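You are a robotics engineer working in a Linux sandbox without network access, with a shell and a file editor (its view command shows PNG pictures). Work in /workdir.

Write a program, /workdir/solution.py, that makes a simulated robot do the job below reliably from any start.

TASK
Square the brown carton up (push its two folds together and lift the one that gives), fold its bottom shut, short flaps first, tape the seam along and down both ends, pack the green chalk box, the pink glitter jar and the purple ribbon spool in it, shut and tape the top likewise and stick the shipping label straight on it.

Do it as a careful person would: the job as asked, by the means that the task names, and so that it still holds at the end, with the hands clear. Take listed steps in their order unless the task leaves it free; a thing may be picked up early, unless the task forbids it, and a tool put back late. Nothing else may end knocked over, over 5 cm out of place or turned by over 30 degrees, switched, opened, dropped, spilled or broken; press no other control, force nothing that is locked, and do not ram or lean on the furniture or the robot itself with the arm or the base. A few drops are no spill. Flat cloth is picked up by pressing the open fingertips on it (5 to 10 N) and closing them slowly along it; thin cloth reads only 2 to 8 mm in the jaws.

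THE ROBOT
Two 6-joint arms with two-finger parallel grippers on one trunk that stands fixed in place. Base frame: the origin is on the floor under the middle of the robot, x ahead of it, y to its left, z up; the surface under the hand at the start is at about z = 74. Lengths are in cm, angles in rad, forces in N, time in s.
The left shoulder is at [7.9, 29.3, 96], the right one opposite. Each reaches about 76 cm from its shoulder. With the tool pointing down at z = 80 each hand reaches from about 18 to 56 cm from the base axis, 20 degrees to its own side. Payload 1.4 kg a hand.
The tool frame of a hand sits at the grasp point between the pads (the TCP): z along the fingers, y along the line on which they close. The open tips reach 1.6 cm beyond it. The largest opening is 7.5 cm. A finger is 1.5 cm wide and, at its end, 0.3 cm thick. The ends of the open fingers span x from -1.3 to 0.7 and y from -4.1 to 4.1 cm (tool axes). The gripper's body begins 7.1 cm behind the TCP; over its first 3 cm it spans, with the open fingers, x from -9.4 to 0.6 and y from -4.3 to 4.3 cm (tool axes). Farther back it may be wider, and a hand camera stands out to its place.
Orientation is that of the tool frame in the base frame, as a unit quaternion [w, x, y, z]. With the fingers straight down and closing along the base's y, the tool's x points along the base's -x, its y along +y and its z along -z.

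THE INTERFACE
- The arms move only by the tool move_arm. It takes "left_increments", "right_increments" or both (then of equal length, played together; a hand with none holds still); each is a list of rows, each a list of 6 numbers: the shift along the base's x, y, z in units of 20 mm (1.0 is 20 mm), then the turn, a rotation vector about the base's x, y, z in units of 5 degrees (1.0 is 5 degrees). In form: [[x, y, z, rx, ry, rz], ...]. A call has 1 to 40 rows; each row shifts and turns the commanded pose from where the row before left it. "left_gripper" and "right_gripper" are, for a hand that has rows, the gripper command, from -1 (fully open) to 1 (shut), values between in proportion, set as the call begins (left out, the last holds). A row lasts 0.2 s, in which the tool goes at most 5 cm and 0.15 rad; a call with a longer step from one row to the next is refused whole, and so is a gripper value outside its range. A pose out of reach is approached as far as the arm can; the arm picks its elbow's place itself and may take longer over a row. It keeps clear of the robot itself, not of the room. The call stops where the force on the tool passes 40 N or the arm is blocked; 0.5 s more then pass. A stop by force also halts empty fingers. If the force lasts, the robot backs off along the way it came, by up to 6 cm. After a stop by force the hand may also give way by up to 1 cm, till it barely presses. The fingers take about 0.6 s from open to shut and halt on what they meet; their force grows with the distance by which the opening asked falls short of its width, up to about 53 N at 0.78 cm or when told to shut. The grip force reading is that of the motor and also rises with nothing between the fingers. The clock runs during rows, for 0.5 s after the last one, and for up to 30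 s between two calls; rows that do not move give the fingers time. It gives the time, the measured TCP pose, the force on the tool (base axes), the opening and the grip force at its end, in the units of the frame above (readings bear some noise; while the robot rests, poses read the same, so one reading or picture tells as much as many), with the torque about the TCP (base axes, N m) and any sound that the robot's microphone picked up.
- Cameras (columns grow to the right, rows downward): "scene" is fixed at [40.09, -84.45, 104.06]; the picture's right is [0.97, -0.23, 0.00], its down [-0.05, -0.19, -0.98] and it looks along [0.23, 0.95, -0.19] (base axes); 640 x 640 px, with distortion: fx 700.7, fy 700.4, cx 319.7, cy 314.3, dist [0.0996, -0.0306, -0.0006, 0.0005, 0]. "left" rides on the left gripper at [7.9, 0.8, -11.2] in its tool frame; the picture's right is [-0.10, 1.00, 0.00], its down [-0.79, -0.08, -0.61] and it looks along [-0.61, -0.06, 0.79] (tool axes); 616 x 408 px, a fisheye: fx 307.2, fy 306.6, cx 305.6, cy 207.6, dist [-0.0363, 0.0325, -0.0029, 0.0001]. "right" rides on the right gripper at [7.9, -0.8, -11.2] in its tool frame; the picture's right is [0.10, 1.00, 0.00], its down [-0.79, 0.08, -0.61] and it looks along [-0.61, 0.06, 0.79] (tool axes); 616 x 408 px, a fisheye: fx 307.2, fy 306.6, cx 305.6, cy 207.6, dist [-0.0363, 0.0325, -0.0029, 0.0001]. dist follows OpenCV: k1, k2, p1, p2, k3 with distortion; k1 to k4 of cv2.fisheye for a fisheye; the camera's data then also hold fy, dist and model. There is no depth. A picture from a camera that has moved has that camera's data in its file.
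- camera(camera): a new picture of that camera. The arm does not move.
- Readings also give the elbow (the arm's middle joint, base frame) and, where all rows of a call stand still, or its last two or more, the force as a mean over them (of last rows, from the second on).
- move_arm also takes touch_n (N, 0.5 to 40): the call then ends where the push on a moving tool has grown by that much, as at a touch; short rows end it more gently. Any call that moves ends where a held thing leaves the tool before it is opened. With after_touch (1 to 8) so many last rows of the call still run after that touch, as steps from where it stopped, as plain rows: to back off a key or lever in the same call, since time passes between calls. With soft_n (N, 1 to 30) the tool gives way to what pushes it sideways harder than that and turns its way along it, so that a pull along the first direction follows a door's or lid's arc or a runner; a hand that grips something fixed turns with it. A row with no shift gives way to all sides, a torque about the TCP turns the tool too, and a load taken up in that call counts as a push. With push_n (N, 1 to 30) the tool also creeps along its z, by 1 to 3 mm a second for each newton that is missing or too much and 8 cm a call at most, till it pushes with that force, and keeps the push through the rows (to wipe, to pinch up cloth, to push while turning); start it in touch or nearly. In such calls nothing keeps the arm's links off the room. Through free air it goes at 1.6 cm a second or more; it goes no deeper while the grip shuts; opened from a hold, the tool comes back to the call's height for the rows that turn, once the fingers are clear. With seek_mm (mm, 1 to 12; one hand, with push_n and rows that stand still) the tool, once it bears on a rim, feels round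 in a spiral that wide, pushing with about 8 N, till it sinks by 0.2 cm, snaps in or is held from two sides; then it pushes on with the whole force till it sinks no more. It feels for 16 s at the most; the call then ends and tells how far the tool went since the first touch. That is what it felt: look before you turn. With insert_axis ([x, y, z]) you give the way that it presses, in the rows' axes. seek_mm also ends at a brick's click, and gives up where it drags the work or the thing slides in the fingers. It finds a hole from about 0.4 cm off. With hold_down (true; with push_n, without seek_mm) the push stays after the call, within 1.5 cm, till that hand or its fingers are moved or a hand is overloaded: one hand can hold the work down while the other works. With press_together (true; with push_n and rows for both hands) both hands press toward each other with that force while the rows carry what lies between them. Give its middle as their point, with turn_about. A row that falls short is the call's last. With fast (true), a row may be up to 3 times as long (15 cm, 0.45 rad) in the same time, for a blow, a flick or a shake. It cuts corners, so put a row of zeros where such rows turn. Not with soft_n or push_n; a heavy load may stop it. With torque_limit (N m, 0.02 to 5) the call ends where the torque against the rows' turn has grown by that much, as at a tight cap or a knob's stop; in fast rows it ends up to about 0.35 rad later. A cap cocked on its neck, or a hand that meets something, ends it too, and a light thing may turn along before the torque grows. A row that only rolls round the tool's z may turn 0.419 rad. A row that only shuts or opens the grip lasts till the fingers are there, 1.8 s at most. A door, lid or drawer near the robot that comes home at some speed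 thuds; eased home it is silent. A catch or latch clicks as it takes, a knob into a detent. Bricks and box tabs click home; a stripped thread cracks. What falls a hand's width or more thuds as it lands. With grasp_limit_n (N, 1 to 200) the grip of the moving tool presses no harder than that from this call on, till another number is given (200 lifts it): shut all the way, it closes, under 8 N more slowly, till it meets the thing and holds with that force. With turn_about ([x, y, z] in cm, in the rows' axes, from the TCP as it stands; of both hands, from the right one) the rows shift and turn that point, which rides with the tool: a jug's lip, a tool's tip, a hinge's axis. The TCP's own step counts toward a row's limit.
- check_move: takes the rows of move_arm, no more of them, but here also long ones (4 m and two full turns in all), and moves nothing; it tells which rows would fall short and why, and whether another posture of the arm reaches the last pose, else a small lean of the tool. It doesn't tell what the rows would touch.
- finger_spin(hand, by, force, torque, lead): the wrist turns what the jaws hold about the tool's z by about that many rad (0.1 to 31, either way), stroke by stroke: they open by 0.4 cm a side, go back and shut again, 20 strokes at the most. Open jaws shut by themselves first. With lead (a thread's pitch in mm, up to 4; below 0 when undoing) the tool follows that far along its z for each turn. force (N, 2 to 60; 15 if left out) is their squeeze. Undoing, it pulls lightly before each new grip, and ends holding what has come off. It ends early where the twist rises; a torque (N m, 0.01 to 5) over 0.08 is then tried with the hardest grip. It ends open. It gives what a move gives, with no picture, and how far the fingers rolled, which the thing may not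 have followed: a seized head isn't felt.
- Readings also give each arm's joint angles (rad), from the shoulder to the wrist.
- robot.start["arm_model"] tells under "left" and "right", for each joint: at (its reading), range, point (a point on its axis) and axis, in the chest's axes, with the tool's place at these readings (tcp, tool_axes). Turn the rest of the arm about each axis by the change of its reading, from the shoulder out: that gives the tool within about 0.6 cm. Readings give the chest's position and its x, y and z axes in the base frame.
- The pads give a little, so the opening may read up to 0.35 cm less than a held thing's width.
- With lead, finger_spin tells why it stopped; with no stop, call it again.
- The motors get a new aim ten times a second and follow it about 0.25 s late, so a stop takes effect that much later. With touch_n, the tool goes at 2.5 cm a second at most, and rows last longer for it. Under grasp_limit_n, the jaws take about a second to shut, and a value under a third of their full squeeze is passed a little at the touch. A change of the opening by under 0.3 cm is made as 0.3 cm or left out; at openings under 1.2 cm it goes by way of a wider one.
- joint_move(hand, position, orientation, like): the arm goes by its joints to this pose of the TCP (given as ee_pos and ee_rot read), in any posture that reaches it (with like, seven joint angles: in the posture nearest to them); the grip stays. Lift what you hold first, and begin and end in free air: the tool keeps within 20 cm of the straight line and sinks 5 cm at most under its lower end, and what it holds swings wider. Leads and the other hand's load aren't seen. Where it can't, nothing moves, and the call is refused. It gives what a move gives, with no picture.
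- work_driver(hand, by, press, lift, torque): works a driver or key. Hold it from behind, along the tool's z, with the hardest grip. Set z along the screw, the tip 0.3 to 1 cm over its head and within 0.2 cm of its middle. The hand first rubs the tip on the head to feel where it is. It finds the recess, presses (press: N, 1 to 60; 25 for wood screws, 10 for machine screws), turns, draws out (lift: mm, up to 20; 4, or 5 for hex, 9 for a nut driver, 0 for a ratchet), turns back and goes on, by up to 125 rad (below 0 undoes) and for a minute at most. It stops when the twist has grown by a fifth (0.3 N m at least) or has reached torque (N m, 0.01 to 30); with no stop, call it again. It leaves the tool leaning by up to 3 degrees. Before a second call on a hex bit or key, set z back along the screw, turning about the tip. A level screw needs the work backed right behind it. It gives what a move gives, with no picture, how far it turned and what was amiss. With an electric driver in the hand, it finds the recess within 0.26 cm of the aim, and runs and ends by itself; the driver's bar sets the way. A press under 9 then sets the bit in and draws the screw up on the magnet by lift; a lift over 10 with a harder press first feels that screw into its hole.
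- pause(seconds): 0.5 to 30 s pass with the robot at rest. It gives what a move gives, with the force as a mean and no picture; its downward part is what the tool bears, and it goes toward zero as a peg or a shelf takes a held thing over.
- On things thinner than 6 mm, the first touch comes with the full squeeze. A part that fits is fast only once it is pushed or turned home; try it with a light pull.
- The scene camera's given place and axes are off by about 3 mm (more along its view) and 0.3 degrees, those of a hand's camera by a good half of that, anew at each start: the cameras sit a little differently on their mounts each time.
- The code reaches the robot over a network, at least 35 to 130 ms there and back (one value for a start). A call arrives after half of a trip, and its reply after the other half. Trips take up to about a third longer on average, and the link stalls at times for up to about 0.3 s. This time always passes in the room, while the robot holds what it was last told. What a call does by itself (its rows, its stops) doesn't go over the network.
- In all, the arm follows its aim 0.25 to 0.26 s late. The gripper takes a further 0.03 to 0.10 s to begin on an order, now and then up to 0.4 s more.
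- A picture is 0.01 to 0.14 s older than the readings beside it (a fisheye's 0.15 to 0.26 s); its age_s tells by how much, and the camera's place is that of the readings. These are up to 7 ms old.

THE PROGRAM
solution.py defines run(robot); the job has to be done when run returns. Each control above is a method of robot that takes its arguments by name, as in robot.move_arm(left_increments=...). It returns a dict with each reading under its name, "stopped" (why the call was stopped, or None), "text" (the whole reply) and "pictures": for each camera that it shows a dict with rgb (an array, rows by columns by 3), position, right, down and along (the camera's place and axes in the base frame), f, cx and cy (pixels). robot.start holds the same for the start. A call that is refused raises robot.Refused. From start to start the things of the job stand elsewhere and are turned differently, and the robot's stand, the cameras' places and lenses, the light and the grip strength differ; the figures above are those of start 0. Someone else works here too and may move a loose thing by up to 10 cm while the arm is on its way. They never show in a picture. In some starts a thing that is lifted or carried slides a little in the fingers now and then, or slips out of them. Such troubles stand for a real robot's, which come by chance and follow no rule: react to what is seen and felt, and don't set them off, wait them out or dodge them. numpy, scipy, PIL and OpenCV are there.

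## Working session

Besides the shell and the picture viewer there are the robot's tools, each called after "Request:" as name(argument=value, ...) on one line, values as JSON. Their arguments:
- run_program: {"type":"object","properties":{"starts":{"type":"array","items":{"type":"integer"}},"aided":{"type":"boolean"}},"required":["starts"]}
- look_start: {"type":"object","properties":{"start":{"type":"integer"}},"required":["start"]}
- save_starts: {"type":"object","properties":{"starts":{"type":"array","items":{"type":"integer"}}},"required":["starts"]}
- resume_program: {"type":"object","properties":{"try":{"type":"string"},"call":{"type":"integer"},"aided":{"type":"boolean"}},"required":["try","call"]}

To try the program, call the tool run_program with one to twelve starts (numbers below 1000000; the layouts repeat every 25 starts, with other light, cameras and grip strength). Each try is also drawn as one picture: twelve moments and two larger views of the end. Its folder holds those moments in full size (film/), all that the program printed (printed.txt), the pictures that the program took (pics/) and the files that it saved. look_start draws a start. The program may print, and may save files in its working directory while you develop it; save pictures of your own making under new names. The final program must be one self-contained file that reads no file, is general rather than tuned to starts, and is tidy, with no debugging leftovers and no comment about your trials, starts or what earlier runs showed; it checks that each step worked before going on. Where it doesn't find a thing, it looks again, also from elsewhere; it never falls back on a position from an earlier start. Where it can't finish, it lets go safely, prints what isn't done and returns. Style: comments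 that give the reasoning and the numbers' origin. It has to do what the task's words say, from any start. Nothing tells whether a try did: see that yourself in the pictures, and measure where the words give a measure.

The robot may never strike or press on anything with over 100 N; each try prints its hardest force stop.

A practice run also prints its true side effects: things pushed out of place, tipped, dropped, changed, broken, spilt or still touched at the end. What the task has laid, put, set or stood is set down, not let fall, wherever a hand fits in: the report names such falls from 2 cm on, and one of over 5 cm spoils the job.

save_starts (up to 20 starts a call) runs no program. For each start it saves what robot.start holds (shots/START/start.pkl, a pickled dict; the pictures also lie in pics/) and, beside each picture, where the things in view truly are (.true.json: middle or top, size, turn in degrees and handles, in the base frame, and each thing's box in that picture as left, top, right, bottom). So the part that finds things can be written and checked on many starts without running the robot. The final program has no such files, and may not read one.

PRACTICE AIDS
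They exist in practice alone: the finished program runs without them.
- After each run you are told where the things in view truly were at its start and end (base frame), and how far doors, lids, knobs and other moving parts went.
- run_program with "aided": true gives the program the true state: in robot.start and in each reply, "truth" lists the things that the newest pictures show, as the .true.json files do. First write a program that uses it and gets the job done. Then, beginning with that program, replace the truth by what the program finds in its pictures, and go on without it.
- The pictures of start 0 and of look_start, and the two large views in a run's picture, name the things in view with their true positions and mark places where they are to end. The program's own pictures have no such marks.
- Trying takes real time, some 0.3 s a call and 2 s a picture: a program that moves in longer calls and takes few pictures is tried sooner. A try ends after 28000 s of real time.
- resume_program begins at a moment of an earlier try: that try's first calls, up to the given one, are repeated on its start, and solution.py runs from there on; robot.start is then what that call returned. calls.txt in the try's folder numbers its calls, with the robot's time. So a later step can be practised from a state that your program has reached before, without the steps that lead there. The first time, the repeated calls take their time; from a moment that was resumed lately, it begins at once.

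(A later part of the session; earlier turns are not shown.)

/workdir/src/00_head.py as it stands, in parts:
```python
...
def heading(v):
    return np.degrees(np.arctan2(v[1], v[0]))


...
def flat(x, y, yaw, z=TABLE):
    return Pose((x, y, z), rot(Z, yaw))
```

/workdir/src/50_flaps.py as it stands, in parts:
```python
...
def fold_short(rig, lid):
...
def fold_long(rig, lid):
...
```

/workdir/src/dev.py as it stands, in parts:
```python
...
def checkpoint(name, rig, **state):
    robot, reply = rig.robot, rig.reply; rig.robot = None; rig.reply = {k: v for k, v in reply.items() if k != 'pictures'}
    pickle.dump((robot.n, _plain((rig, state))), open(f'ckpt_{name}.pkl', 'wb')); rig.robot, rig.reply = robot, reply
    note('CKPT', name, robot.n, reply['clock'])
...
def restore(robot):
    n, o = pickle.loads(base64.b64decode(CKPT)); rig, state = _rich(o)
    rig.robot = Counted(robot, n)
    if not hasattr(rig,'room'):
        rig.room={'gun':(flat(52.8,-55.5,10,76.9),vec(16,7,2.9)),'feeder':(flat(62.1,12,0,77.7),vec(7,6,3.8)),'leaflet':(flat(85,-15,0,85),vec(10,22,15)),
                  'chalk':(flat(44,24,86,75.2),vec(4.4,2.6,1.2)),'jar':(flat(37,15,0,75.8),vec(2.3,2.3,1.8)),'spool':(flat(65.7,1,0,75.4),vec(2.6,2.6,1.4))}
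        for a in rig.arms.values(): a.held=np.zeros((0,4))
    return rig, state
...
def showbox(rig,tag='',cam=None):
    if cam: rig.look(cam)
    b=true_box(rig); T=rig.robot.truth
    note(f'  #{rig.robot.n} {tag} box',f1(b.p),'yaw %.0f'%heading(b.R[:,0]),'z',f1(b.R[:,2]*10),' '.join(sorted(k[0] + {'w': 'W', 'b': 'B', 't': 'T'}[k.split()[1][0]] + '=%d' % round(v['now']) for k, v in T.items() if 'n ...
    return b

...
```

```bash
cd /workdir && cat src/15_room.py src/20_view.py src/30_calib.py
```

```text
# ---------------------------------------------------------------- keeping clear
# Arms are clouds of balls (x, y, z, radius), measured on pictures of one hand taken by the
# other; everything else is a block: a pose and half sizes.

PALM_BALLS = np.array([(x, y, -7.4, 1.9) for x in (-0.8, -4.3, -7.8) for y in (-2.9, 0, 2.9)]
                      + [(-4.4, 0, z, 3.1) for z in (-10.5, -13.5, -16.5)]
                      + [(-7.5, 0, -10, 2.0), (1, 0, -12.5, 1), (3.5, 0, -12.5, 1), (6, 0, -12.5, 1), (8.7, 0, -12.2, 2.0)])
FINGER_BALLS = np.array([(0.2, 0.1, 1.1, 0.5), (-0.8, 0.1, 1.1, 0.5), (-0.1, 0.3, -0.3, 0.85), (-1.5, 0.3, -0.3, 0.85),
                         (-0.4, 0.7, -2.2, 1.2), (-2.6, 0.7, -2.2, 1.2), (-0.6, 1.2, -5, 1.5), (-3, 1.2, -4.7, 1.5),
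                         (-5.6, 1.2, -5.3, 1.5), (-8.1, 1.2, -6, 1.5)])
# The slab that carries both arms, with the margin that the robot keeps from it, and the table.
FIXED = {"stand": (Pose((2, 0, 86.5)), vec(12.7, 42, 3.5)), "table": (Pose((60, 0, TABLE - 20)), vec(40, 99, 20))}


def hand_balls(gap):
    finger = FINGER_BALLS + (0, gap / 2, 0, 0)
    return np.vstack([finger, finger * (1, -1, 1, 1), PALM_BALLS])


def placed(pose, balls):
    return np.column_stack([pose(balls[:, :3]), balls[:, 3]])


def arm_balls(side, q, hand):
    """The hand's balls (tool frame) and those of the wrist, forearm and upper arm, placed."""
    pose, points, _ = chain(side, q)
    links = [np.linspace(points[k], points[k - 1], n) for k, n in ((4, 3), (3, 7), (2, 6))]
    links = np.vstack([links[0], links[1][1:], links[2][1:-1]])
    return np.vstack([placed(pose, hand), np.column_stack([links, np.full(len(links), 4.0)])])


def to_block(balls, pose, half):
    beyond = np.abs((balls[:, :3] - pose.p) @ pose.R) - half
    return (np.linalg.norm(np.maximum(beyond, 0), axis=1) + np.minimum(beyond.max(1), 0) - balls[:, 3]).min()


def to_balls(a, b):
    return (cdist(a[:, :3], b[:, :3]) - a[:, 3:] - b[:, 3]).min()


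def clearances(rig, side, gap=None, ignore=()):
    """A function of the joint angles: the distances from that arm to the other and to each block."""
    def balls(side, gap):
        return np.vstack([hand_balls(max(rig.gap(side), gap or 0)), rig.arms[side].held])

    other = OTHER[side]
    hand, there = balls(side, gap), arm_balls(other, inverse(other, rig.aim(other))[0], balls(other, 0))
    blocks = [block for name, block in {**FIXED, **rig.room}.items() if name not in ignore]

    def distances(q):
        here = arm_balls(side, q, hand)
        return np.array([to_balls(here, there) - 1] + [to_block(here[:-4], *block) for block in blocks])

    return distances


def route(distances, first, last):
    """Joint angles to pass on a free way: two random trees that meet, then cut short."""
    # 2 cm covers the lag of the soft arms; an end that is nearer to something sets its own bound.
    least = np.minimum(2.0, np.minimum(distances(first), distances(last)) - 0.2)

    def free(a, b):
        parts = np.linspace(0, 1, int(np.abs(b - a).max() / 0.05) + 2)[1:]
        return all((distances(a + (b - a) * t) >= least).all() for t in np.r_[parts[::-4], parts])

    if free(first, last):
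        return [last]
    random, trees = np.random.default_rng(0), ([[first]], [[last]])
    for k in range(2000):
        mine, others = trees[k % 2], trees[1 - k % 2]
        branch = mine[random.integers(len(mine)) * (k % 6 > 1)]
        q = branch[-1] + random.normal(0, (0.15, 0.25, 0.25, 0.3, 0.3, 0.3)) + (0, -0.15, 0, 0, 0, 0)
        q = np.clip(q, LOW + 0.12, HIGH - 0.12)
        if q[2] < FORE_BEND + 0.3 or not free(branch[-1], q):
            continue
        mine.append(branch + [q])
        near = min(others, key=lambda b: np.abs(b[-1] - q).max())
        if free(q, near[-1]):
            way = (mine[-1] + near[::-1])[::1 if k % 2 == 0 else -1]
            kept, i = [], 0
            while i < len(way) - 1:
                i = next(j for j in range(len(way) - 1, i, -1) if j == i + 1 or free(way[i], way[j]))
                kept.append(way[i])
            return kept
    raise Trouble("found no free way for an arm")


def travel(rig, side, pose, gap=None, rest=0, speed=3.2):
    """Takes one hand to pose through free air."""
    here, path = rig.aim(side), []
    for q in route(clearances(rig, side, gap), inverse(side, here)[0], inverse(side, pose)[0]):
        path += rig.swing(side, forward(side, q), speed=speed, start=path[-1] if path else here)
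    return rig.play({side: path}, {side: gap}, rest=rest)


# ---------------------------------------------------------------- pictures

class View:
    """A picture and its camera: projection both ways."""

    def __init__(self, picture, arm=None, reading=None):
        self.rgb = np.asarray(picture["rgb"])[..., :3]
        self.focal = vec(picture["f"], picture.get("fy", picture["f"]))
        self.centre = vec(picture["cx"], picture["cy"])
        self.dist = np.array(picture.get("dist", np.zeros(5)), float)
        self.fisheye = picture.get("model") == "fisheye"
        self.pose = Pose(picture["position"], np.column_stack([picture[k] for k in ("right", "down", "along")]))
        self.arm = arm
        if arm is not None:
            self.mount = reading.inv() @ self.pose
            self.q, self.flex = arm.read, arm.flex(arm.read, arm.push)
            self.pose = self.placed(arm.error)

    def placed(self, error):
        return self.arm.true_pose(self.q, self.flex, error) @ self.mount

    def project(self, points, pose=None):
        pose = pose or self.pose
        local, k = (np.atleast_2d(points) - pose.p) @ pose.R, self.dist
        if self.fisheye:
            r = np.hypot(local[:, 0], local[:, 1]) + 1e-9
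            t = np.minimum(np.arctan2(r, local[:, 2]), 1.6)
            xy = local[:, :2] * (t * np.polyval([k[3], k[2], k[1], k[0], 1], t * t) / r)[:, None]
        else:
            xy = np.clip(local[:, :2] / np.maximum(local[:, 2:], 1e-3), -1.2, 1.2)
            a, b = xy.T
            r2 = a * a + b * b
            xy = xy * np.polyval([k[4], k[1], k[0], 1], r2)[:, None] + np.column_stack(
                [2 * k[2] * a * b + k[3] * (r2 + 2 * a * a), k[2] * (r2 + 2 * b * b) + 2 * k[3] * a * b])
        return xy * self.focal + self.centre

    def rays(self, pixels):
        xy, k = (np.atleast_2d(pixels) - self.centre) / self.focal, self.dist
        if self.fisheye:
            t = r = np.hypot(xy[:, 0], xy[:, 1]) + 1e-9
            for _ in range(8):
                t = r / np.polyval([k[3], k[2], k[1], k[0], 1], t * t)
            local = np.column_stack([xy * (np.sin(t) / r)[:, None], np.cos(t)])
        else:
            xy = cv2.undistortPoints(xy[:, None], np.eye(3), k)[:, 0]
            local = np.column_stack([xy, np.ones(len(xy))])
        return local / np.linalg.norm(local, axis=1)[:, None] @ self.pose.R.T

    def on_level(self, pixels, z):
        rays = self.rays(pixels)
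        return self.pose.p + rays * ((z - self.pose.p[2]) / rays[:, 2])[:, None]

    def edges(self, channel, points, outward, along, reach, least):
        """For points on a model's edges: the pixel within reach px where channel drops most
        on the way out, the edge's normal in the picture, and whether the drop is over least."""
        pixels = self.project(points)
        tangent = self.project(points + 0.1 * along) - pixels
        normal = tangent[:, ::-1] * (1, -1) / (np.linalg.norm(tangent, axis=1)[:, None] + 1e-9)
        normal *= np.sign(((self.project(points + 0.1 * outward) - pixels) * normal).sum(1))[:, None]
        t = np.arange(-reach - 2, reach + 2.01, 0.5)
        track = pixels[:, None] + normal[:, None] * t[None, :, None]
        values = map_coordinates(channel, [track[..., 1], track[..., 0]], order=1, cval=np.nan)
        drop = np.nan_to_num(values[:, :-4] - values[:, 4:])
        i, rows = np.clip(drop.argmax(1), 1, drop.shape[1] - 2), np.arange(len(points))
        a, b, c = drop[rows, i - 1], drop[rows, i], drop[rows, i + 1]
        offset = t[i + 2] + 0.5 * np.clip((a - c) / (2 * (a - 2 * b + c) - 1e-9), -1, 1)
        return pixels + normal * offset[:, None], normal, b > least

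    def brown(self):
        """Red less blue: high on card, about nil on the grey table and on the card's dark edges."""
        rgb = self.rgb.astype(np.float32)
        return gaussian_filter(rgb[..., 0] - rgb[..., 2], 0.7)


def sample_edges(segments, spacing=0.7):
    """(start, end, outward) segments as points with their outward and along directions."""
    points, outward, along = [], [], []
    for a, b, out in segments:
        a, b = np.asarray(a, float), np.asarray(b, float)
        for t in np.linspace(0, 1, int(np.linalg.norm(b - a) / spacing) + 2):
            points.append(a + t * (b - a))
            outward.append(out)
            along.append(unit(b - a))
    return np.array(points), np.array(outward, float), np.array(along)


# ---------------------------------------------------------------- the flat carton
# Frame: origin on the table under its middle, x from the raised fold (where the long wall
# lies on top) to the low fold, y along the folds. Sizes are fitted to its outline in pictures.

def flat_outline(slots):
    """Edges of the flat carton's upper face, which slopes from 1.25 cm to 0.76 at the low fold."""
    segments = [((-17, -4.5, 1.25), (-17, 4.5, 1.25), -X), ((17, -4.2, 0.76), (17, 4.2, 0.76), X)]
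    for g in (1, -1):
        segments += [((-16.2, 12.12 * g, 1.25), (2.2, 12.12 * g, 1.25), g * Y),
                     ((3.8, 11.8 * g, 1.23), (16.1, 11.8 * g, 0.79), g * Y),
                     ((-16.67, 5.6 * g, 1.25), (-16.67, 11.6 * g, 1.25), -X),
                     ((16.62, 5.4 * g, 0.77), (16.62, 11.3 * g, 0.77), X)]
        if slots:
            segments += [((2.65, 5.8 * g, 1.25), (2.65, 11.2 * g, 1.25), X),
                         ((3.28, 5.8 * g, 1.24), (3.28, 11.2 * g, 1.24), -X)]
    return sample_edges(segments)


def match_flat(view, carton):
    """Finds the flat carton's outline in one picture, letting the camera move freely about the
    tool. Returns model points, their pixels and the edges' normals, or None."""
    channel, first = view.brown(), view.pose
    pivot, move = first(vec(0, 0, 13)), np.zeros(6)

    def moved(m):
        return first.turned(exp(m[3:]), pivot) + m[:3]

    for reach in (35, 20, 10, 4, 2.5, 2):
        points, outward, along = flat_outline(reach < 5)
        view.pose = moved(move)
        pixels, normals, ok = view.edges(channel, carton(points), outward @ carton.R.T, along @ carton.R.T, reach, 12)
        view.pose = first
        if ok.sum() < 40:
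            return None
        points, pixels, normals = points[ok], pixels[ok], normals[ok]

        def misses(m):
            off = ((view.project(carton(points), moved(m)) - pixels) * normals).sum(1)
            return np.r_[off, m[:3] * 0.3, m[3:] * 3]

        move = least_squares(misses, move, loss="cauchy", f_scale=max(0.5, reach / 5), max_nfev=12).x
    close = np.abs(misses(move)[:-6]) < 1.0
    return (points[close], pixels[close], normals[close]) if close.sum() > 90 else None


def calibrate(rig, carton, matches):
    """Fits both arms' errors and the carton's place to all pictures of it at once."""
    # How far each unknown is expected to be off: joint zeros, hand mount, the arm's foot;
    # then the fixed camera (3 mm and 0.3 degrees by its data sheet).
    arm_spread = np.r_[np.radians([1, 1.5, 1.5, 3, 2, 2]), [0.3] * 3, np.radians([0.5] * 3), [0.25] * 3]
    spread = np.r_[arm_spread, arm_spread, [0.3] * 3, np.radians([0.3] * 3)]

    def misses(u):
        e, place, out = u[:36] * spread, flat(*u[36:]), [u[:36] * 2.5]
        for view, (points, pixels, normals) in matches:
            if view.arm is None:
                pose = view.pose @ Pose(e[30:33], exp(e[33:]))
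            else:
                pose = view.placed(e[:15] if view.arm.side == "left" else e[15:30])
            out.append(((view.project(place(points), pose) - pixels) * normals).sum(1) * 0.5)
        return np.concatenate(out)

    u = np.r_[rig.arms["left"].error, rig.arms["right"].error, np.zeros(6)] / spread
    u = least_squares(misses, np.r_[u, carton.p[:2], heading(carton.R[:, 0])], max_nfev=10).x
    for side, error in zip(SIDES, (u[:30] * spread[:30]).reshape(2, 15)):
        arm = rig.arms[side]
        q = arm.joints(arm.aim)[0]
        arm.error = error
        arm.aim = arm.true_pose(q, arm.flex(q, arm.push))
    return flat(*u[36:]), np.median(np.abs(misses(u)[36:])) * 2


PARK = {side: Pose((27, 52 * g, 99), rot(Y, -20) @ DOWN) for side, g in SIDES.items()}
GAZE = unit((-0.42, 0, 0.9))  # a line of sight (tool axes) that passes clear over the fingers


def survey_poses(rig, side, target, count):
    """Poses that look at target with the joints as differently set as can be."""
    random, found = np.random.default_rng(1), []
    for _ in range(6000):
        ray = unit(vec(random.uniform(-0.5, 0.9), random.uniform(-0.9, 0.9), -1))
        eye = target - ray * random.uniform(27, 42)
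        R = axes(ray, x=rot(Z, random.uniform(-110, 110)) @ -X) @ axes(GAZE, x=X).T
        pose = tip_at(eye, R, CAMERA)
        hand = pose([(0, 0, 2), (-10, 0, -6), CAMERA])
        if hand[:, 0].min() < 23 or hand[:, 0].max() > 58 or hand[:, 2].min() < 86:
            continue
        q, margin = inverse(side, pose)
        if margin > 0.15:
            found.append((q, pose))
        if len(found) == 150:
            break
    chosen = found[:1]
    while 0 < len(chosen) < min(count, len(found)):
        chosen.append(max(found, key=lambda a: min(np.linalg.norm((a[0] - b[0]) * (2, 1, 1, 1, 1, 0.6)) for b in chosen)))
    order, q = [], rig.arms[side].read
    while chosen:
        q, pose = chosen.pop(int(np.argmin([np.abs(a[0] - q).max() for a in chosen])))
        order.append(pose)
    return order


def survey(rig, carton):
    matches = []
    scene = rig.look("scene")
    rig.play({side: rig.swing(side, PARK[side]) for side in SIDES})
    scene = rig.look("scene")
    match = match_flat(scene, carton)
    if match:
        matches.append((scene, match))
    for side in ("right", "left"):
        for pose in survey_poses(rig, side, carton.p, 8):
            path = rig.swing(side, pose)
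            if min(p(TIP)[2] for p in path) < 84:
                continue
            rig.play({side: path}, rest=2)
            view = rig.look(side)
            match = match_flat(view, carton)
            if match:
                matches.append((view, match))
        rig.play({side: rig.swing(side, PARK[side])})
    carton, miss = calibrate(rig, carton, matches)
    note("calibrated", len(matches), miss, carton.p, heading(carton.R[:, 0]), [np.r_[np.degrees(a.error[:6]), a.error[6:9], a.error[12:]] for a in rig.arms.values()])
    return carton
```

```bash
cd /workdir && cat src/40_box.py src/50_flaps.py src/dev.py exp.py build.py
```

```text
# ---------------------------------------------------------------- the squared carton
# Frame: origin in the middle of its body, x along the seams and toward the left arm.

HALF = vec(10.35, 7.33, 5.28)  # half of the shut carton's outer size
FLAP = 7.0
OPEN_HALF = 5.1 + FLAP  # from the middle to the edge of a long flap that stands open


def clasp(side, splay, pitch, place):
    """Tool pose (in a level frame like the carton's) with both open fingertips on an end wall.
    The fingers are splay degrees off the wall's normal, toward ahead (pitch 0) or down (90)."""
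    g = SIDES[side]
    lean = vec(0, -cosd(pitch), -sind(pitch))
    return tip_at(place + g * HALF[0] * X, axes(-g * X * cosd(splay) + lean * sind(splay), x=lean))


def tumble(start, end, turn, corners, t):
    """The carton at part t of its way from start to end (level frames), turned about its x by
    t * turn degrees and lifted so that its corners clear the table by up to 2 cm."""
    pose = start.toward(end, t) @ Pose(R=rot(X, turn * t))
    clear = 2.0 * min(1, 5 * t, 5 * (1 - t))
    return pose + (TABLE + clear - pose(corners)[:, 2].min()) * Z


def carry(rig, start, end, turn, low, high, place, gap=6.0, squeeze=6.0):
    corners = np.array([(0, y, z) for y in (low[0], high[0]) for z in (low[1], high[1])])
    way = [tumble(start, end, turn, corners, t) for t in np.linspace(0, 1, 31)]

    def worth(choice):
        return min(rig.margin(side, pose @ clasp(side, *choice, place)) for side in SIDES for pose in way[::5])

    choice = max(((splay, pitch) for splay in (25, 30, 35) for pitch in range(10, 95, 5)), key=worth)
    note('carry', choice, worth(choice))
    hold = {side: clasp(side, *choice, place) for side in SIDES}

    def at(side, pose, out=0.0, up=0.0):
        return pose @ (hold[side] + SIDES[side] * out * X) + up * Z

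    def inward(pose):
        return {side: -g * squeeze * pose.R[:, 0] for side, g in SIDES.items()}

    gaps = dict.fromkeys(SIDES, gap)
    rig.play({side: rig.swing(side, at(side, way[0], 4, 10)) for side in SIDES}, gaps)
    rig.play({side: rig.line(side, at(side, way[0], 2)) for side in SIDES})
    rig.play({side: rig.line(side, at(side, way[0], -0.5), speed=0.5) for side in SIDES}); st(rig,'touch')
    rig.play({side: [at(side, way[0])] * 3 for side in SIDES}, pushes=inward(way[0])); st(rig,'squeeze'); showbox(rig)
    rig.play({side: [at(side, pose) for pose in way[1:16]] for side in SIDES}, pushes=inward(way[15])); st(rig,'half'); showbox(rig,'','scene')
    rig.play({side: [at(side, pose) for pose in way[16:]] for side in SIDES}, pushes=inward(way[-1])); st(rig,'end'); showbox(rig)
    rig.play({side: [at(side, way[-1])] * 3 for side in SIDES}, pushes=dict.fromkeys(SIDES, np.zeros(3)))
    rig.play({side: rig.line(side, at(side, way[-1], 3), speed=0.7) for side in SIDES})
    return way[-1]


def pinch(pitch, splay, flip):
    """Tool pose, in the lying carton's frame, that pinches the upper bottom flap halfway along,
    the fingers pitch degrees off the flap's plane and splay degrees off the crease."""
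    lean = vec(0, -cosd(pitch), -sind(pitch))
    return Pose(vec(0, 5.1, 7.15) - 3.5 * lean, axes(X * cosd(splay) + lean * sind(splay), y=flip * np.cross(lean, X)))


def stand_up(rig, lying, place):
    stood = place @ Pose(R=rot(X, 90)) + OPEN_HALF * Z
    foot = place(vec(0, HALF[1], 0))

    def tilted(angle):
        return stood.turned(rot(place.R[:, 0], angle - 90), foot)

    options = []
    for side, splay, flip in (("left", 130, 1), ("left", 135, 1), ("right", 55, -1), ("right", 85, -1), ("right", 105, -1), ("right", 115, -1)):
        def fits(pose):
            return rig.margin(side, pose) > 0.06 and to_block(arm_balls(side, inverse(side, pose)[0], hand_balls(6))[:-8], *FIXED["stand"]) > 1.5

        low = next((p for p in range(20, 50, 3) if fits(lying @ pinch(p, splay, flip) + (7 * lying.R[:, 1] - 1.8 * Z))), 90)
        high = next((p for p in range(90, 50, -2) if fits(tilted(p) @ pinch(0, splay, flip) + 4 * Z) and fits(stood @ pinch(p - 90, splay, flip) + 4 * Z)), 0)
        options.append((2 * high - low, low, high, side, splay, flip))
    _, low, high, r, *grasp = max(options)
    note(options)
    other = "left" if r == "right" else "right"
    first = lying @ pinch(low, *grasp)
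    near = 7 * lying.R[:, 1]
    level = (0.6 - 3.5 * sind(low)) * Z
    rig.room["carton"] = (lying, vec(HALF[0], OPEN_HALF, HALF[1]))
    travel(rig, other, PARK[other])
    travel(rig, r, first + (near + level), gap=6.0)
    rig.go(r, first + level, speed=1.2); st(rig,'in',r); showbox(rig)
    rig.go(r, first + 1.0 * Z, speed=0.6, gap=0, rest=1); st(rig,'shut',r); showbox(rig)
    corners = np.array([(0, y, z) for y in (-OPEN_HALF, OPEN_HALF) for z in (-HALF[1], HALF[1])])
    way, end = [], tilted(high)
    for t in np.linspace(0, 1, 21)[1:]:
        pose = lying.toward(end, t)
        pose += (TABLE + 4.0 * min(1, 2 * t) - pose(corners)[:, 2].min()) * Z
        way.append(pose @ pinch(low * max(0, 1 - 1.5 * t) ** 1.5, *grasp))
    rig.play({r: way}); st(rig,'most',r); showbox(rig,'','scene')
    rig.go(r, end @ pinch(0, *grasp), speed=0.7); st(rig,'foot',r); showbox(rig)
    rig.go(r, stood @ pinch(high - 90, *grasp), speed=0.7); st(rig,'end',r); showbox(rig)
    rig.grip(r, 4); showbox(rig)
    rig.shift(r, 6 * Z - 4 * rig.aim(r).R[:, 2], speed=1)
    rig.room["carton"] = (place + OPEN_HALF * Z, vec(HALF[0], HALF[1], OPEN_HALF))


# ---------------------------------------------------------------- flaps
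# The lid frame has its origin in the middle of the upper rim, level with the long flaps'
# creases; x runs along the seam toward the left arm, y toward the robot.

def aslant(bearing, lean):
    """Tool axes with the fingers down, the hand leaning by lean degrees toward bearing, and the
    fingers' straight edge below."""
    out = rot(Z, bearing) @ X
    return axes(-out * sind(lean) - Z * cosd(lean), x=out)


def fold_pair(rig, lid, creases, inward, tools, angles, force, gaps):
    """Both hands fold two facing flaps at once, so that their pushes on the light carton cancel."""
    def point(side, angle):
        along, normal = inward[side] * sind(angle) + Z * cosd(angle), inward[side] * cosd(angle) - Z * sind(angle)
        R, tip = tools(side, angle)
        return lid @ tip_at(creases(side, angle) + 5.4 * along - 0.2 * normal, R, tip), lid.R @ normal

    start = {side: point(side, 0)[0] for side in SIDES}
    away = {side: -lid.R @ inward[side] * 1.5 for side in SIDES}
    for side in SIDES:
        travel(rig, side, start[side] + (away[side] + 4 * Z), gap=gaps[side])
    rig.play({side: rig.line(side, start[side] + away[side], start[side], speed=0.8) for side in SIDES}); st(rig,'at'); showbox(rig)
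    rig.play({side: [point(side, a)[0] for a in (3, 6, 9)] for side in SIDES}, pushes={side: force * point(side, 9)[1] for side in SIDES}); showbox(rig)
    for a, b in zip(angles, angles[1:]):
        rig.play({side: [point(side, t)[0] for t in np.linspace(a, b, 6)[1:]] for side in SIDES},
                 pushes={side: force * point(side, b)[1] for side in SIDES}); st(rig,str(b)); showbox(rig)
        if abs(rig.robot.truth.get('right wall',{'now':90})['now']-90)>25: raise Trouble('shear')
    rig.robot.pause(seconds=4)
    rig.play({side: [point(side, t)[0] for t in np.linspace(b, b - 65, 9)[1:]] for side in SIDES}, pushes=dict.fromkeys(SIDES, np.zeros(3)))
    rig.play({side: rig.line(side, rig.aim(side) + (-5 * rig.aim(side).R[:, 2] + 3 * Z)) for side in SIDES}); showbox(rig)


def fold_short(rig, lid):
    def tool(side, angle):
        if side == "left":
            return aslant(0, np.interp(angle, (0, 45, 105, 150), (85, 50, 45, 25))), TIP
        return aslant(95, np.interp(angle, (0, 90, 150), (25, 25, 22))), vec(0.2, -1.75, 1.6)

    fold_pair(rig, lid, lambda side, angle: vec(10.17 * SIDES[side], 0, -0.4), {side: -g * X for side, g in SIDES.items()},
              tool, (9, 25, 45, 70, 105, 148), 3.0, {"left": 3.0, "right": 3.5})


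def fold_long(rig, lid):
    def crease(side, angle):
        if side == "left":
            return vec(np.interp(angle, (20, 70), (-1.5, 2.5)), -7.15, 0)
        return vec(np.interp(angle, (20, 70), (0, -2.5)), 7.15, 0)

    fold_pair(rig, lid, crease, {side: g * Y for side, g in SIDES.items()},
              lambda side, angle: (aslant(-25 if side == "left" else 120, 55), TIP), (9, 35, 65, 95), 5.0, dict.fromkeys(SIDES, 0))


# ======================= development hooks (not in the final program)
import pickle, base64, time
np.set_printoptions(precision=2, suppress=True, linewidth=200)
_log = open('log.txt', 'w')
def note(*a): print(*[round(float(x), 2) if isinstance(x, (float, np.floating)) else x for x in a], file=_log, flush=True)
f1 = lambda v: ' '.join('%.1f' % x for x in v)
f0 = lambda v: '(' + ' '.join('%d' % round(x) for x in v) + ')'
class Counted:
    def __init__(s, robot, n=0): s.r = robot; s.n = n; s.start = robot.start; s.Refused = robot.Refused; s.truth = {}; s.see(robot.start)
    def see(s, r):
        if r.get('truth'): s.truth = {t['name'].replace('brown carton ', ''): t for t in r['truth']}
    def __getattr__(s, k):
        f = getattr(s.r, k)
        def g(**kw):
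            r = f(**kw); s.n += 1; s.see(r); return r
        return g
VERBOSE = [0]; STRICT = [1]
_send = Rig.send
def _send2(self, told, gaps=None, **o):
    why = _send(self, told, gaps, **o)
    if why:
        note('  STOP', self.robot.n, why[:140])
        if STRICT[0]: raise Trouble(why)
    snd = [str(v) for k, v in self.reply.items() if 'sound' in k or 'hear' in k]
    if snd: note('  SOUND', self.robot.n, snd)
    if VERBOSE[0]: st(self, '', *told)
    return why
Rig.send = _send2
_play = Rig.play
def _play2(self, paths, *a, **o):
    for s, P in paths.items():
        q, m = min((self.arms[s].joints(p) for p in P), key=lambda x: x[1])
        if m < 0.01: note('  !! margin', self.robot.n, s, m, q)
    return _play(self, paths, *a, **o)
Rig.play = _play2
def st(rig, tag='', *sides):
    for s in sides or SIDES:
        w = rig.where(s)
        note(f'#{rig.robot.n} {tag} {s[0]} tip', f1(w(TIP)), 'lag', f1(rig.lag(s)), f0(np.degrees(log(w.R @ rig.aim(s).R.T))), 'F', f0(rig.reply[s + '_wrist_force']), 'g', rig.gap(s))
def angles(rig, cam=None, tag=''):
    if cam: rig.look(cam)
    T = rig.robot.truth; t = T.get('brown carton')
    note(f'  #{rig.robot.n} {tag}', ' '.join(sorted(k[0] + {'w': 'W', 'b': 'B', 't': 'T'}[k.split()[1][0]] + '=%.3g' % v['now'] for k, v in T.items() if 'now' in v and len(k.split()) > 1 and k.split()[1][0] in 'wbt')), t and (t['centre'], t['yaw'], t['tilt']))
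def checkpoint(name, rig, **state):
    robot, reply = rig.robot, rig.reply; rig.robot = None; rig.reply = {k: v for k, v in reply.items() if k != 'pictures'}
    pickle.dump((robot.n, _plain((rig, state))), open(f'ckpt_{name}.pkl', 'wb')); rig.robot, rig.reply = robot, reply
    note('CKPT', name, robot.n, reply['clock'])
def _plain(o):
    if type(o).__module__ not in ('builtins', 'numpy') and hasattr(o, '__dict__'): return ('__obj__', type(o).__name__, _plain(o.__dict__))
    if isinstance(o, dict): return {k: _plain(v) for k, v in o.items()}
    if isinstance(o, (list, tuple)): return type(o)(_plain(v) for v in o)
    return o
def _rich(o):
    if isinstance(o, tuple) and len(o) == 3 and isinstance(o[0], str) and o[0] == '__obj__':
        x = object.__new__(globals()[o[1]]); x.__dict__.update(_rich(o[2])); return x
    if isinstance(o, dict): return {k: _rich(v) for k, v in o.items()}
    if isinstance(o, (list, tuple)): return type(o)(_rich(v) for v in o)
    return o
def restore(robot):
    n, o = pickle.loads(base64.b64decode(CKPT)); rig, state = _rich(o)
    rig.robot = Counted(robot, n)
    if not hasattr(rig,'room'):
        rig.room={'gun':(flat(52.8,-55.5,10,76.9),vec(16,7,2.9)),'feeder':(flat(62.1,12,0,77.7),vec(7,6,3.8)),'leaflet':(flat(85,-15,0,85),vec(10,22,15)),
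                  'chalk':(flat(44,24,86,75.2),vec(4.4,2.6,1.2)),'jar':(flat(37,15,0,75.8),vec(2.3,2.3,1.8)),'spool':(flat(65.7,1,0,75.4),vec(2.6,2.6,1.4))}
        for a in rig.arms.values(): a.held=np.zeros((0,4))
    return rig, state
def true_flat(rig):
    t = rig.robot.truth['back wall']; u = unit(vec(*t['centre'][:2], 0) - vec(*t['pivot'][:2], 0))
    return flat(*(vec(*t['pivot']) + 17 * u)[:2], heading(u))
def shot(rig, name, tag=None):
    v = rig.look(name); cv2.imwrite(f'v_{tag or rig.robot.n}.png', v.rgb[..., ::-1])
    pickle.dump({k: _plain(x) for k, x in v.__dict__.items() if k != 'arm'}, open(f'v_{tag or rig.robot.n}.pkl', 'wb')); return v
def load_view(path):
    v = object.__new__(View); v.__dict__.update(_rich(pickle.load(open(path, 'rb')))); v.arm = None; return v
def vantage(rig, side, target, ray, distance, aim=None, rolls=range(-180, 180, 10)):
    best = (-9, None)
    for r in rolls:
        R = rot(ray, r) @ axes(ray, x=-X - Z * 0.9 + Y * 0.01) @ axes(GAZE if aim is None else aim, x=X).T
        p = tip_at(target - unit(ray) * distance, R, CAMERA)
        low = p([(0, 4, 2), (0, -4, 2), (-10, 5, -7), (-10, -5, -7), CAMERA + (2, 0, 0)])[:, 2].min()
        m = min(rig.margin(side, p), (low - 76) / 20)
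        if m > best[0]: best = (m, p)
    if best[0] < 0: note('!! no vantage', side, target, ray, best[0])
    return best[1]
PIV={'front bottom flap':(0,-7.15,-5.1),'back bottom flap':(0,7.15,-5.1),'front top flap':(0,-7.15,5.1),'back top flap':(0,7.15,5.1),
     'right bottom flap':(-10.17,0,-4.7),'left bottom flap':(10.17,0,-4.7),'right top flap':(-10.17,0,4.7),'left top flap':(10.17,0,4.7)}
OFFSET=vec(0.8,-0.45,0)
def true_box(rig, offset=None):
    T=rig.robot.truth; k=[n for n in PIV if n in T]; A=[PIV[n] for n in k]; B=[T[n]['pivot'] for n in k]
    for n,p in (('brown carton',(0,-7.15,0)),('back wall',(0,7.15,0)),('right wall',(-10.17,0,0)),('left wall',(10.17,0,0))):
        if n in T: A.append(p); B.append(T[n]['centre'])
    A,B=np.array(A,float),np.array(B,float)
    R=Rotation.align_vectors(B-B.mean(0),A-A.mean(0))[0].as_matrix()
    return Pose(B.mean(0)-R@A.mean(0)+(OFFSET if offset is None else offset),R)
def showbox(rig,tag='',cam=None):
    if cam: rig.look(cam)
    b=true_box(rig); T=rig.robot.truth
    note(f'  #{rig.robot.n} {tag} box',f1(b.p),'yaw %.0f'%heading(b.R[:,0]),'z',f1(b.R[:,2]*10),' '.join(sorted(k[0] + {'w': 'W', 'b': 'B', 't': 'T'}[k.split()[1][0]] + '=%d' % round(v['now']) for k, v in T.items() if 'now' in v and len(k.split()) > 1 and k.split()[1][0] in 'wbt' and k[:5] not in ('left ','back ') or (k[:5] in ('left ','back ') and 'flap' in k))))
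    return b

def run(robot):
    try: experiment(robot)
    except Trouble as e: note('TROUBLE', str(e)[:100])
def experiment(robot):
    rig,S=restore(robot)
    b=showbox(rig,'','scene')
    rig.shift('right',(0,-4,8))
    stand_up(rig,flat(*b.p[:2],heading(b.R[:,0]),b.p[2]),flat(47,-13,130))
    b=showbox(rig,'stood','scene')
    if b.R[2,2]>-0.9: return
    checkpoint('stood',rig)
    fold_short(rig,flat(*b.p[:2],heading(b.R[:,0]),91.2))
    b=showbox(rig,'short','scene')
    checkpoint('short',rig)
    fold_long(rig,flat(*b.p[:2],heading(b.R[:,0]),91.2))
    b=showbox(rig,'long','scene')
    checkpoint('long',rig)
#!/usr/bin/env python3
"""build.py [exp file] [run folder:checkpoint name]  -> solution.py (dev build)"""
import sys,glob,base64,pickle,os
os.chdir('/workdir')
exp=sys.argv[1] if len(sys.argv)>1 else 'exp.py'
s=''.join(open(f).read() for f in sorted(glob.glob('src/[0-9]*.py')))+open('src/dev.py').read()
ck='None'
if len(sys.argv)>2:
    run,name=sys.argv[2].split(':'); d=glob.glob(f'runs/{run}*')[0]; raw=open(f'{d}/ckpt_{name}.pkl','rb').read()
    ck=repr(base64.b64encode(raw).decode()); print('resume',os.path.basename(d),'call',pickle.loads(raw)[0])
s+=f'CKPT={ck}\n'+open(exp).read()
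compile(s,'solution.py','exec'); open('solution.py','w').write(s)
```

```bash
cd /workdir; cat tools/last.sh; cat tools/gunlib.py; cat tools/dev.py
```

```text
#!/bin/bash
# prints the log of the newest run(s)
for d in $(ls -d /workdir/runs/* | sort | tail -${1:-1}); do echo $d; cat $d/log.txt; done
def gunp(L,x,z,psi,y=0):
    a=vec(sind(psi),0,-cosd(psi)); b=vec(-cosd(psi),0,-sind(psi))
    return L@Pose((x,y,z),np.column_stack([a,b,np.cross(a,b)]))
def grasp(a,d,flip): return Pose((a,3.35,-0.4),axes(vec(sind(d),0,-cosd(d)),y=-Y if flip else Y))
def lying(x,y,yaw): return flat(x,y,yaw,76.9)@Pose((14.15,-5.05,0))
def gt(rig):
    t=rig.robot.truth.get('blue tape gun'); note('   gun',t and (t['centre'],t['yaw'],t['tilt']),[ (k,v) for k,v in rig.robot.truth.items() if 'tape' in k and 'gun' not in k])
def hold(rig,g,w=3.5):
    a=rig.arms['right']; a.weight=w; a.weight_at=g.inv()(vec(-12,5,0))
def mover(rig,L,g):
    r='right'; rig.arms[r].push_at=RP=g.inv()(vec(0,0,0))
    def mv(x,z,psi,F,tag='',pic=False,speed=0.5,y=0):
        rig.go(r,gunp(L,x,z,psi,y)@g,speed=speed,spin=0.05,push=L.R@vec(F[0],0,F[1]),rest=2 if pic else 0)
        w=L.inv()@rig.where(r)@g.inv(); b=L.inv()@true_box(rig)
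        note(f'#{rig.robot.n}',tag,(x,z,psi),'at',f1(w.p),'psi %.0f'%np.degrees(np.arctan2(w.R[0,0],-w.R[2,0])),'F',f0(rig.reply['right_wrist_force']@L.R),'box',f1(b.p),'tilt',f0(b.R[:2,2]*57))
        if pic: shot(rig,'left')
    return mv
import os,sys,glob,pickle,json
sys.path.insert(0,'/workdir/tools')
_c=os.getcwd(); os.chdir('/tmp')
for _f in sorted(glob.glob('/workdir/src/[0-9]*.py'))+['/workdir/src/dev.py']: exec(compile(open(_f).read(),_f,'exec'))
os.chdir(_c); _log=sys.stdout
import camlib as cl
from mont import mont
def ortho(v, frame, xr, yr, z=0, s=30, step=2):
    xs = np.arange(xr[0], xr[1], 1 / s); ys = np.arange(yr[1], yr[0], -1 / s); gx, gy = np.meshgrid(xs, ys)
    px = v.project(frame(np.column_stack([gx.ravel(), gy.ravel(), np.full(gx.size, z)]))).astype(np.float32).reshape(*gx.shape, 2)
    im = cv2.remap(np.ascontiguousarray(v.rgb), px[..., 0], px[..., 1], cv2.INTER_CUBIC)
    if step:
        for x in range(int(np.ceil(xr[0] / step)) * step, int(xr[1]) + 1, step):
            c = int((x - xr[0]) * s); cv2.putText(im, str(x), (c + 2, 12), 0, 0.4, (255, 255, 0))
            for y in range(int(np.ceil(yr[0] / step)) * step, int(yr[1]) + 1, step):
                r = int((yr[1] - y) * s); cv2.circle(im, (c, r), 1, (0, 255, 0), -1); cv2.putText(im, str(y), (2, r), 0, 0.4, (255, 255, 0))
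    return im
def save(im, name='a'): cv2.imwrite(f'/workdir/view/{name}.png', np.ascontiguousarray(im[..., ::-1]))
def gamma(im, g=0.6): return (255 * (im / 255.0) ** g).astype(np.uint8)
```

```bash
cd /workdir && cat > exp.py <<'EOF'
def experiment(robot):
    rig,S=restore(robot)
    b=showbox(rig,'stood','scene')
    fold_short(rig,flat(*b.p[:2],heading(b.R[:,0]),91.2))
    b=showbox(rig,'short','scene')
    checkpoint('short',rig)
    fold_long(rig,flat(*b.p[:2],heading(b.R[:,0]),91.2))
    b=showbox(rig,'long','scene')
    checkpoint('long',rig)
EOF
./build.py exp.py 041:stood
```

```text
resume 041_start8 call 93
```

Request:
resume_program(try="041_start8", call=93, aided=true)

```text
start 8: the program ran to its end; ended at 211 s after 25 calls; force stops 0; side effects: none; picture: runs/042_start8/film.png
truly, at the start (base frame, cm): brown carton middle [47.0, -15.0, 74.2], turned -90.0 degrees; green chalk box middle [43.2, 24.5, 75.2], turned 86.0 degrees; brown carton inside top [42.5, -15.0, 81.3], turned -90.0 degrees; pink glitter jar middle [36.2, 15.4, 75.8], turned -156.0 degrees; purple ribbon spool middle [64.9, 1.5, 75.4], turned -24.0 degrees; shipping label middle [58.8, 12.5, 81.5], turned -90.0 degrees; brown carton left bottom flap middle [38.8, -12.0, 74.8], turned to 0.0 degrees (shut 90.0, open 0.0); brown carton front bottom flap middle [38.4, -15.0, 74.2], turned to 0.0 degrees (shut 90.0, open 0.0); brown carton left wall middle [47.0, -12.0, 74.8], turned to 2.0 degrees (shut 90.0, open 0.0); brown carton back bottom flap middle [38.4, -29.0, 75.1], turned to 0.0 degrees (shut 90.0, open 0.0); brown carton back wall middle [47.0, -29.0, 75.1], turned to 178.0 degrees (shut 90.0, open 0.0); brown carton left top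 flap middle [55.2, -12.0, 74.8], turned to 0.0 degrees (shut 90.0, open 0.0); label feeder middle [62.1, 12.5, 77.7], turned -90.0 degrees; brown carton front top flap middle [55.6, -15.0, 74.2], turned to 0.0 degrees (shut 90.0, open 0.0); brown carton back top flap middle [55.6, -29.0, 75.1], turned to 0.0 degrees (shut 90.0, open 0.0)
truly, at the end (base frame, cm): brown carton middle [36.7, -18.2, 86.1], turned -45.0 degrees; green chalk box middle [43.2, 24.5, 75.2], turned 86.0 degrees; brown carton inside top [41.8, -13.1, 90.6], turned -45.0 degrees; pink glitter jar middle [36.2, 15.4, 75.8], turned -156.0 degrees; purple ribbon spool middle [64.9, 1.5, 75.4], turned -24.0 degrees; shipping label middle [58.8, 12.5, 81.5], turned -90.0 degrees; brown carton back bottom flap middle [47.1, -8.8, 94.8], turned to 7.0 degrees (shut 90.0, open 0.0); brown carton front bottom flap middle [38.7, -16.2, 93.4], turned to 51.8 degrees (shut 90.0, open 0.0); brown carton right bottom flap middle [46.8, -17.9, 90.8], turned to 90.9 degrees (shut 90.0, open 0.0); brown carton left bottom flap middle [37.3, -8.8, 90.9], turned to 89.2 degrees (shut 90.0, open 0.0); brown carton back wall middle [47.4, -8.5, 86.1], turned to 92.8 degrees (shut 90.0, open 0.0); brown carton right wall middle [49.2, -20.6, 86.1], turned to 87.2 degrees (shut 90.0, open 0.0); brown carton left wall middle [34.9, -6.1, 86.1], turned to 87.2 degrees (shut 90.0, open 0.0); brown carton back top flap middle [47.4, -8.5, 77.5], turned to -1.1 degrees (shut 90.0, open 0.0); brown carton front top flap middle [36.8, -18.1, 77.5], turned to 1.4 degrees (shut 90.0, open 0.0); brown carton right top flap middle [49.2, -20.6, 77.9], turned to -0.0 degrees (shut 90.0, open 0.0)
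truly, parts that move: brown carton left bottom flap turns from 90 (shut) to 0 (open) degrees: 0 at the start, 0 to 151.8 on the way, 89.2 at the end; brown carton front bottom flap turns from 90 (shut) to 0 (open) degrees: 0 at the start, -1.9 to 90.4 on the way, 51.8 at the end; brown carton left wall turns from 90 (shut) to 0 (open) degrees: 2 at the start, 2 to 92.6 on the way, 87.2 at the end; brown carton back bottom flap turns from 90 (shut) to 0 (open) degrees: 0 at the start, -22 to 20.5 on the way, 7 at the end; brown carton back wall turns from 90 (shut) to 0 (open) degrees: 178 at the start, 87.4 to 178 on the way, 92.8 at the end; brown carton left top flap turns from 90 (shut) to 0 (open) degrees: 0 at the start, 0 to 6.4 on the way, 6.4 at the end; brown carton front top flap turns from 90 (shut) to 0 (open) degrees: 0 at the start, 0 to 3.1 on the way, 1.4 at the end; brown carton back top flap turns from 90 (shut) to 0 (open) degrees: 0 at the start, -1.3 to 0.4 on the way, -1.1 at the end
```

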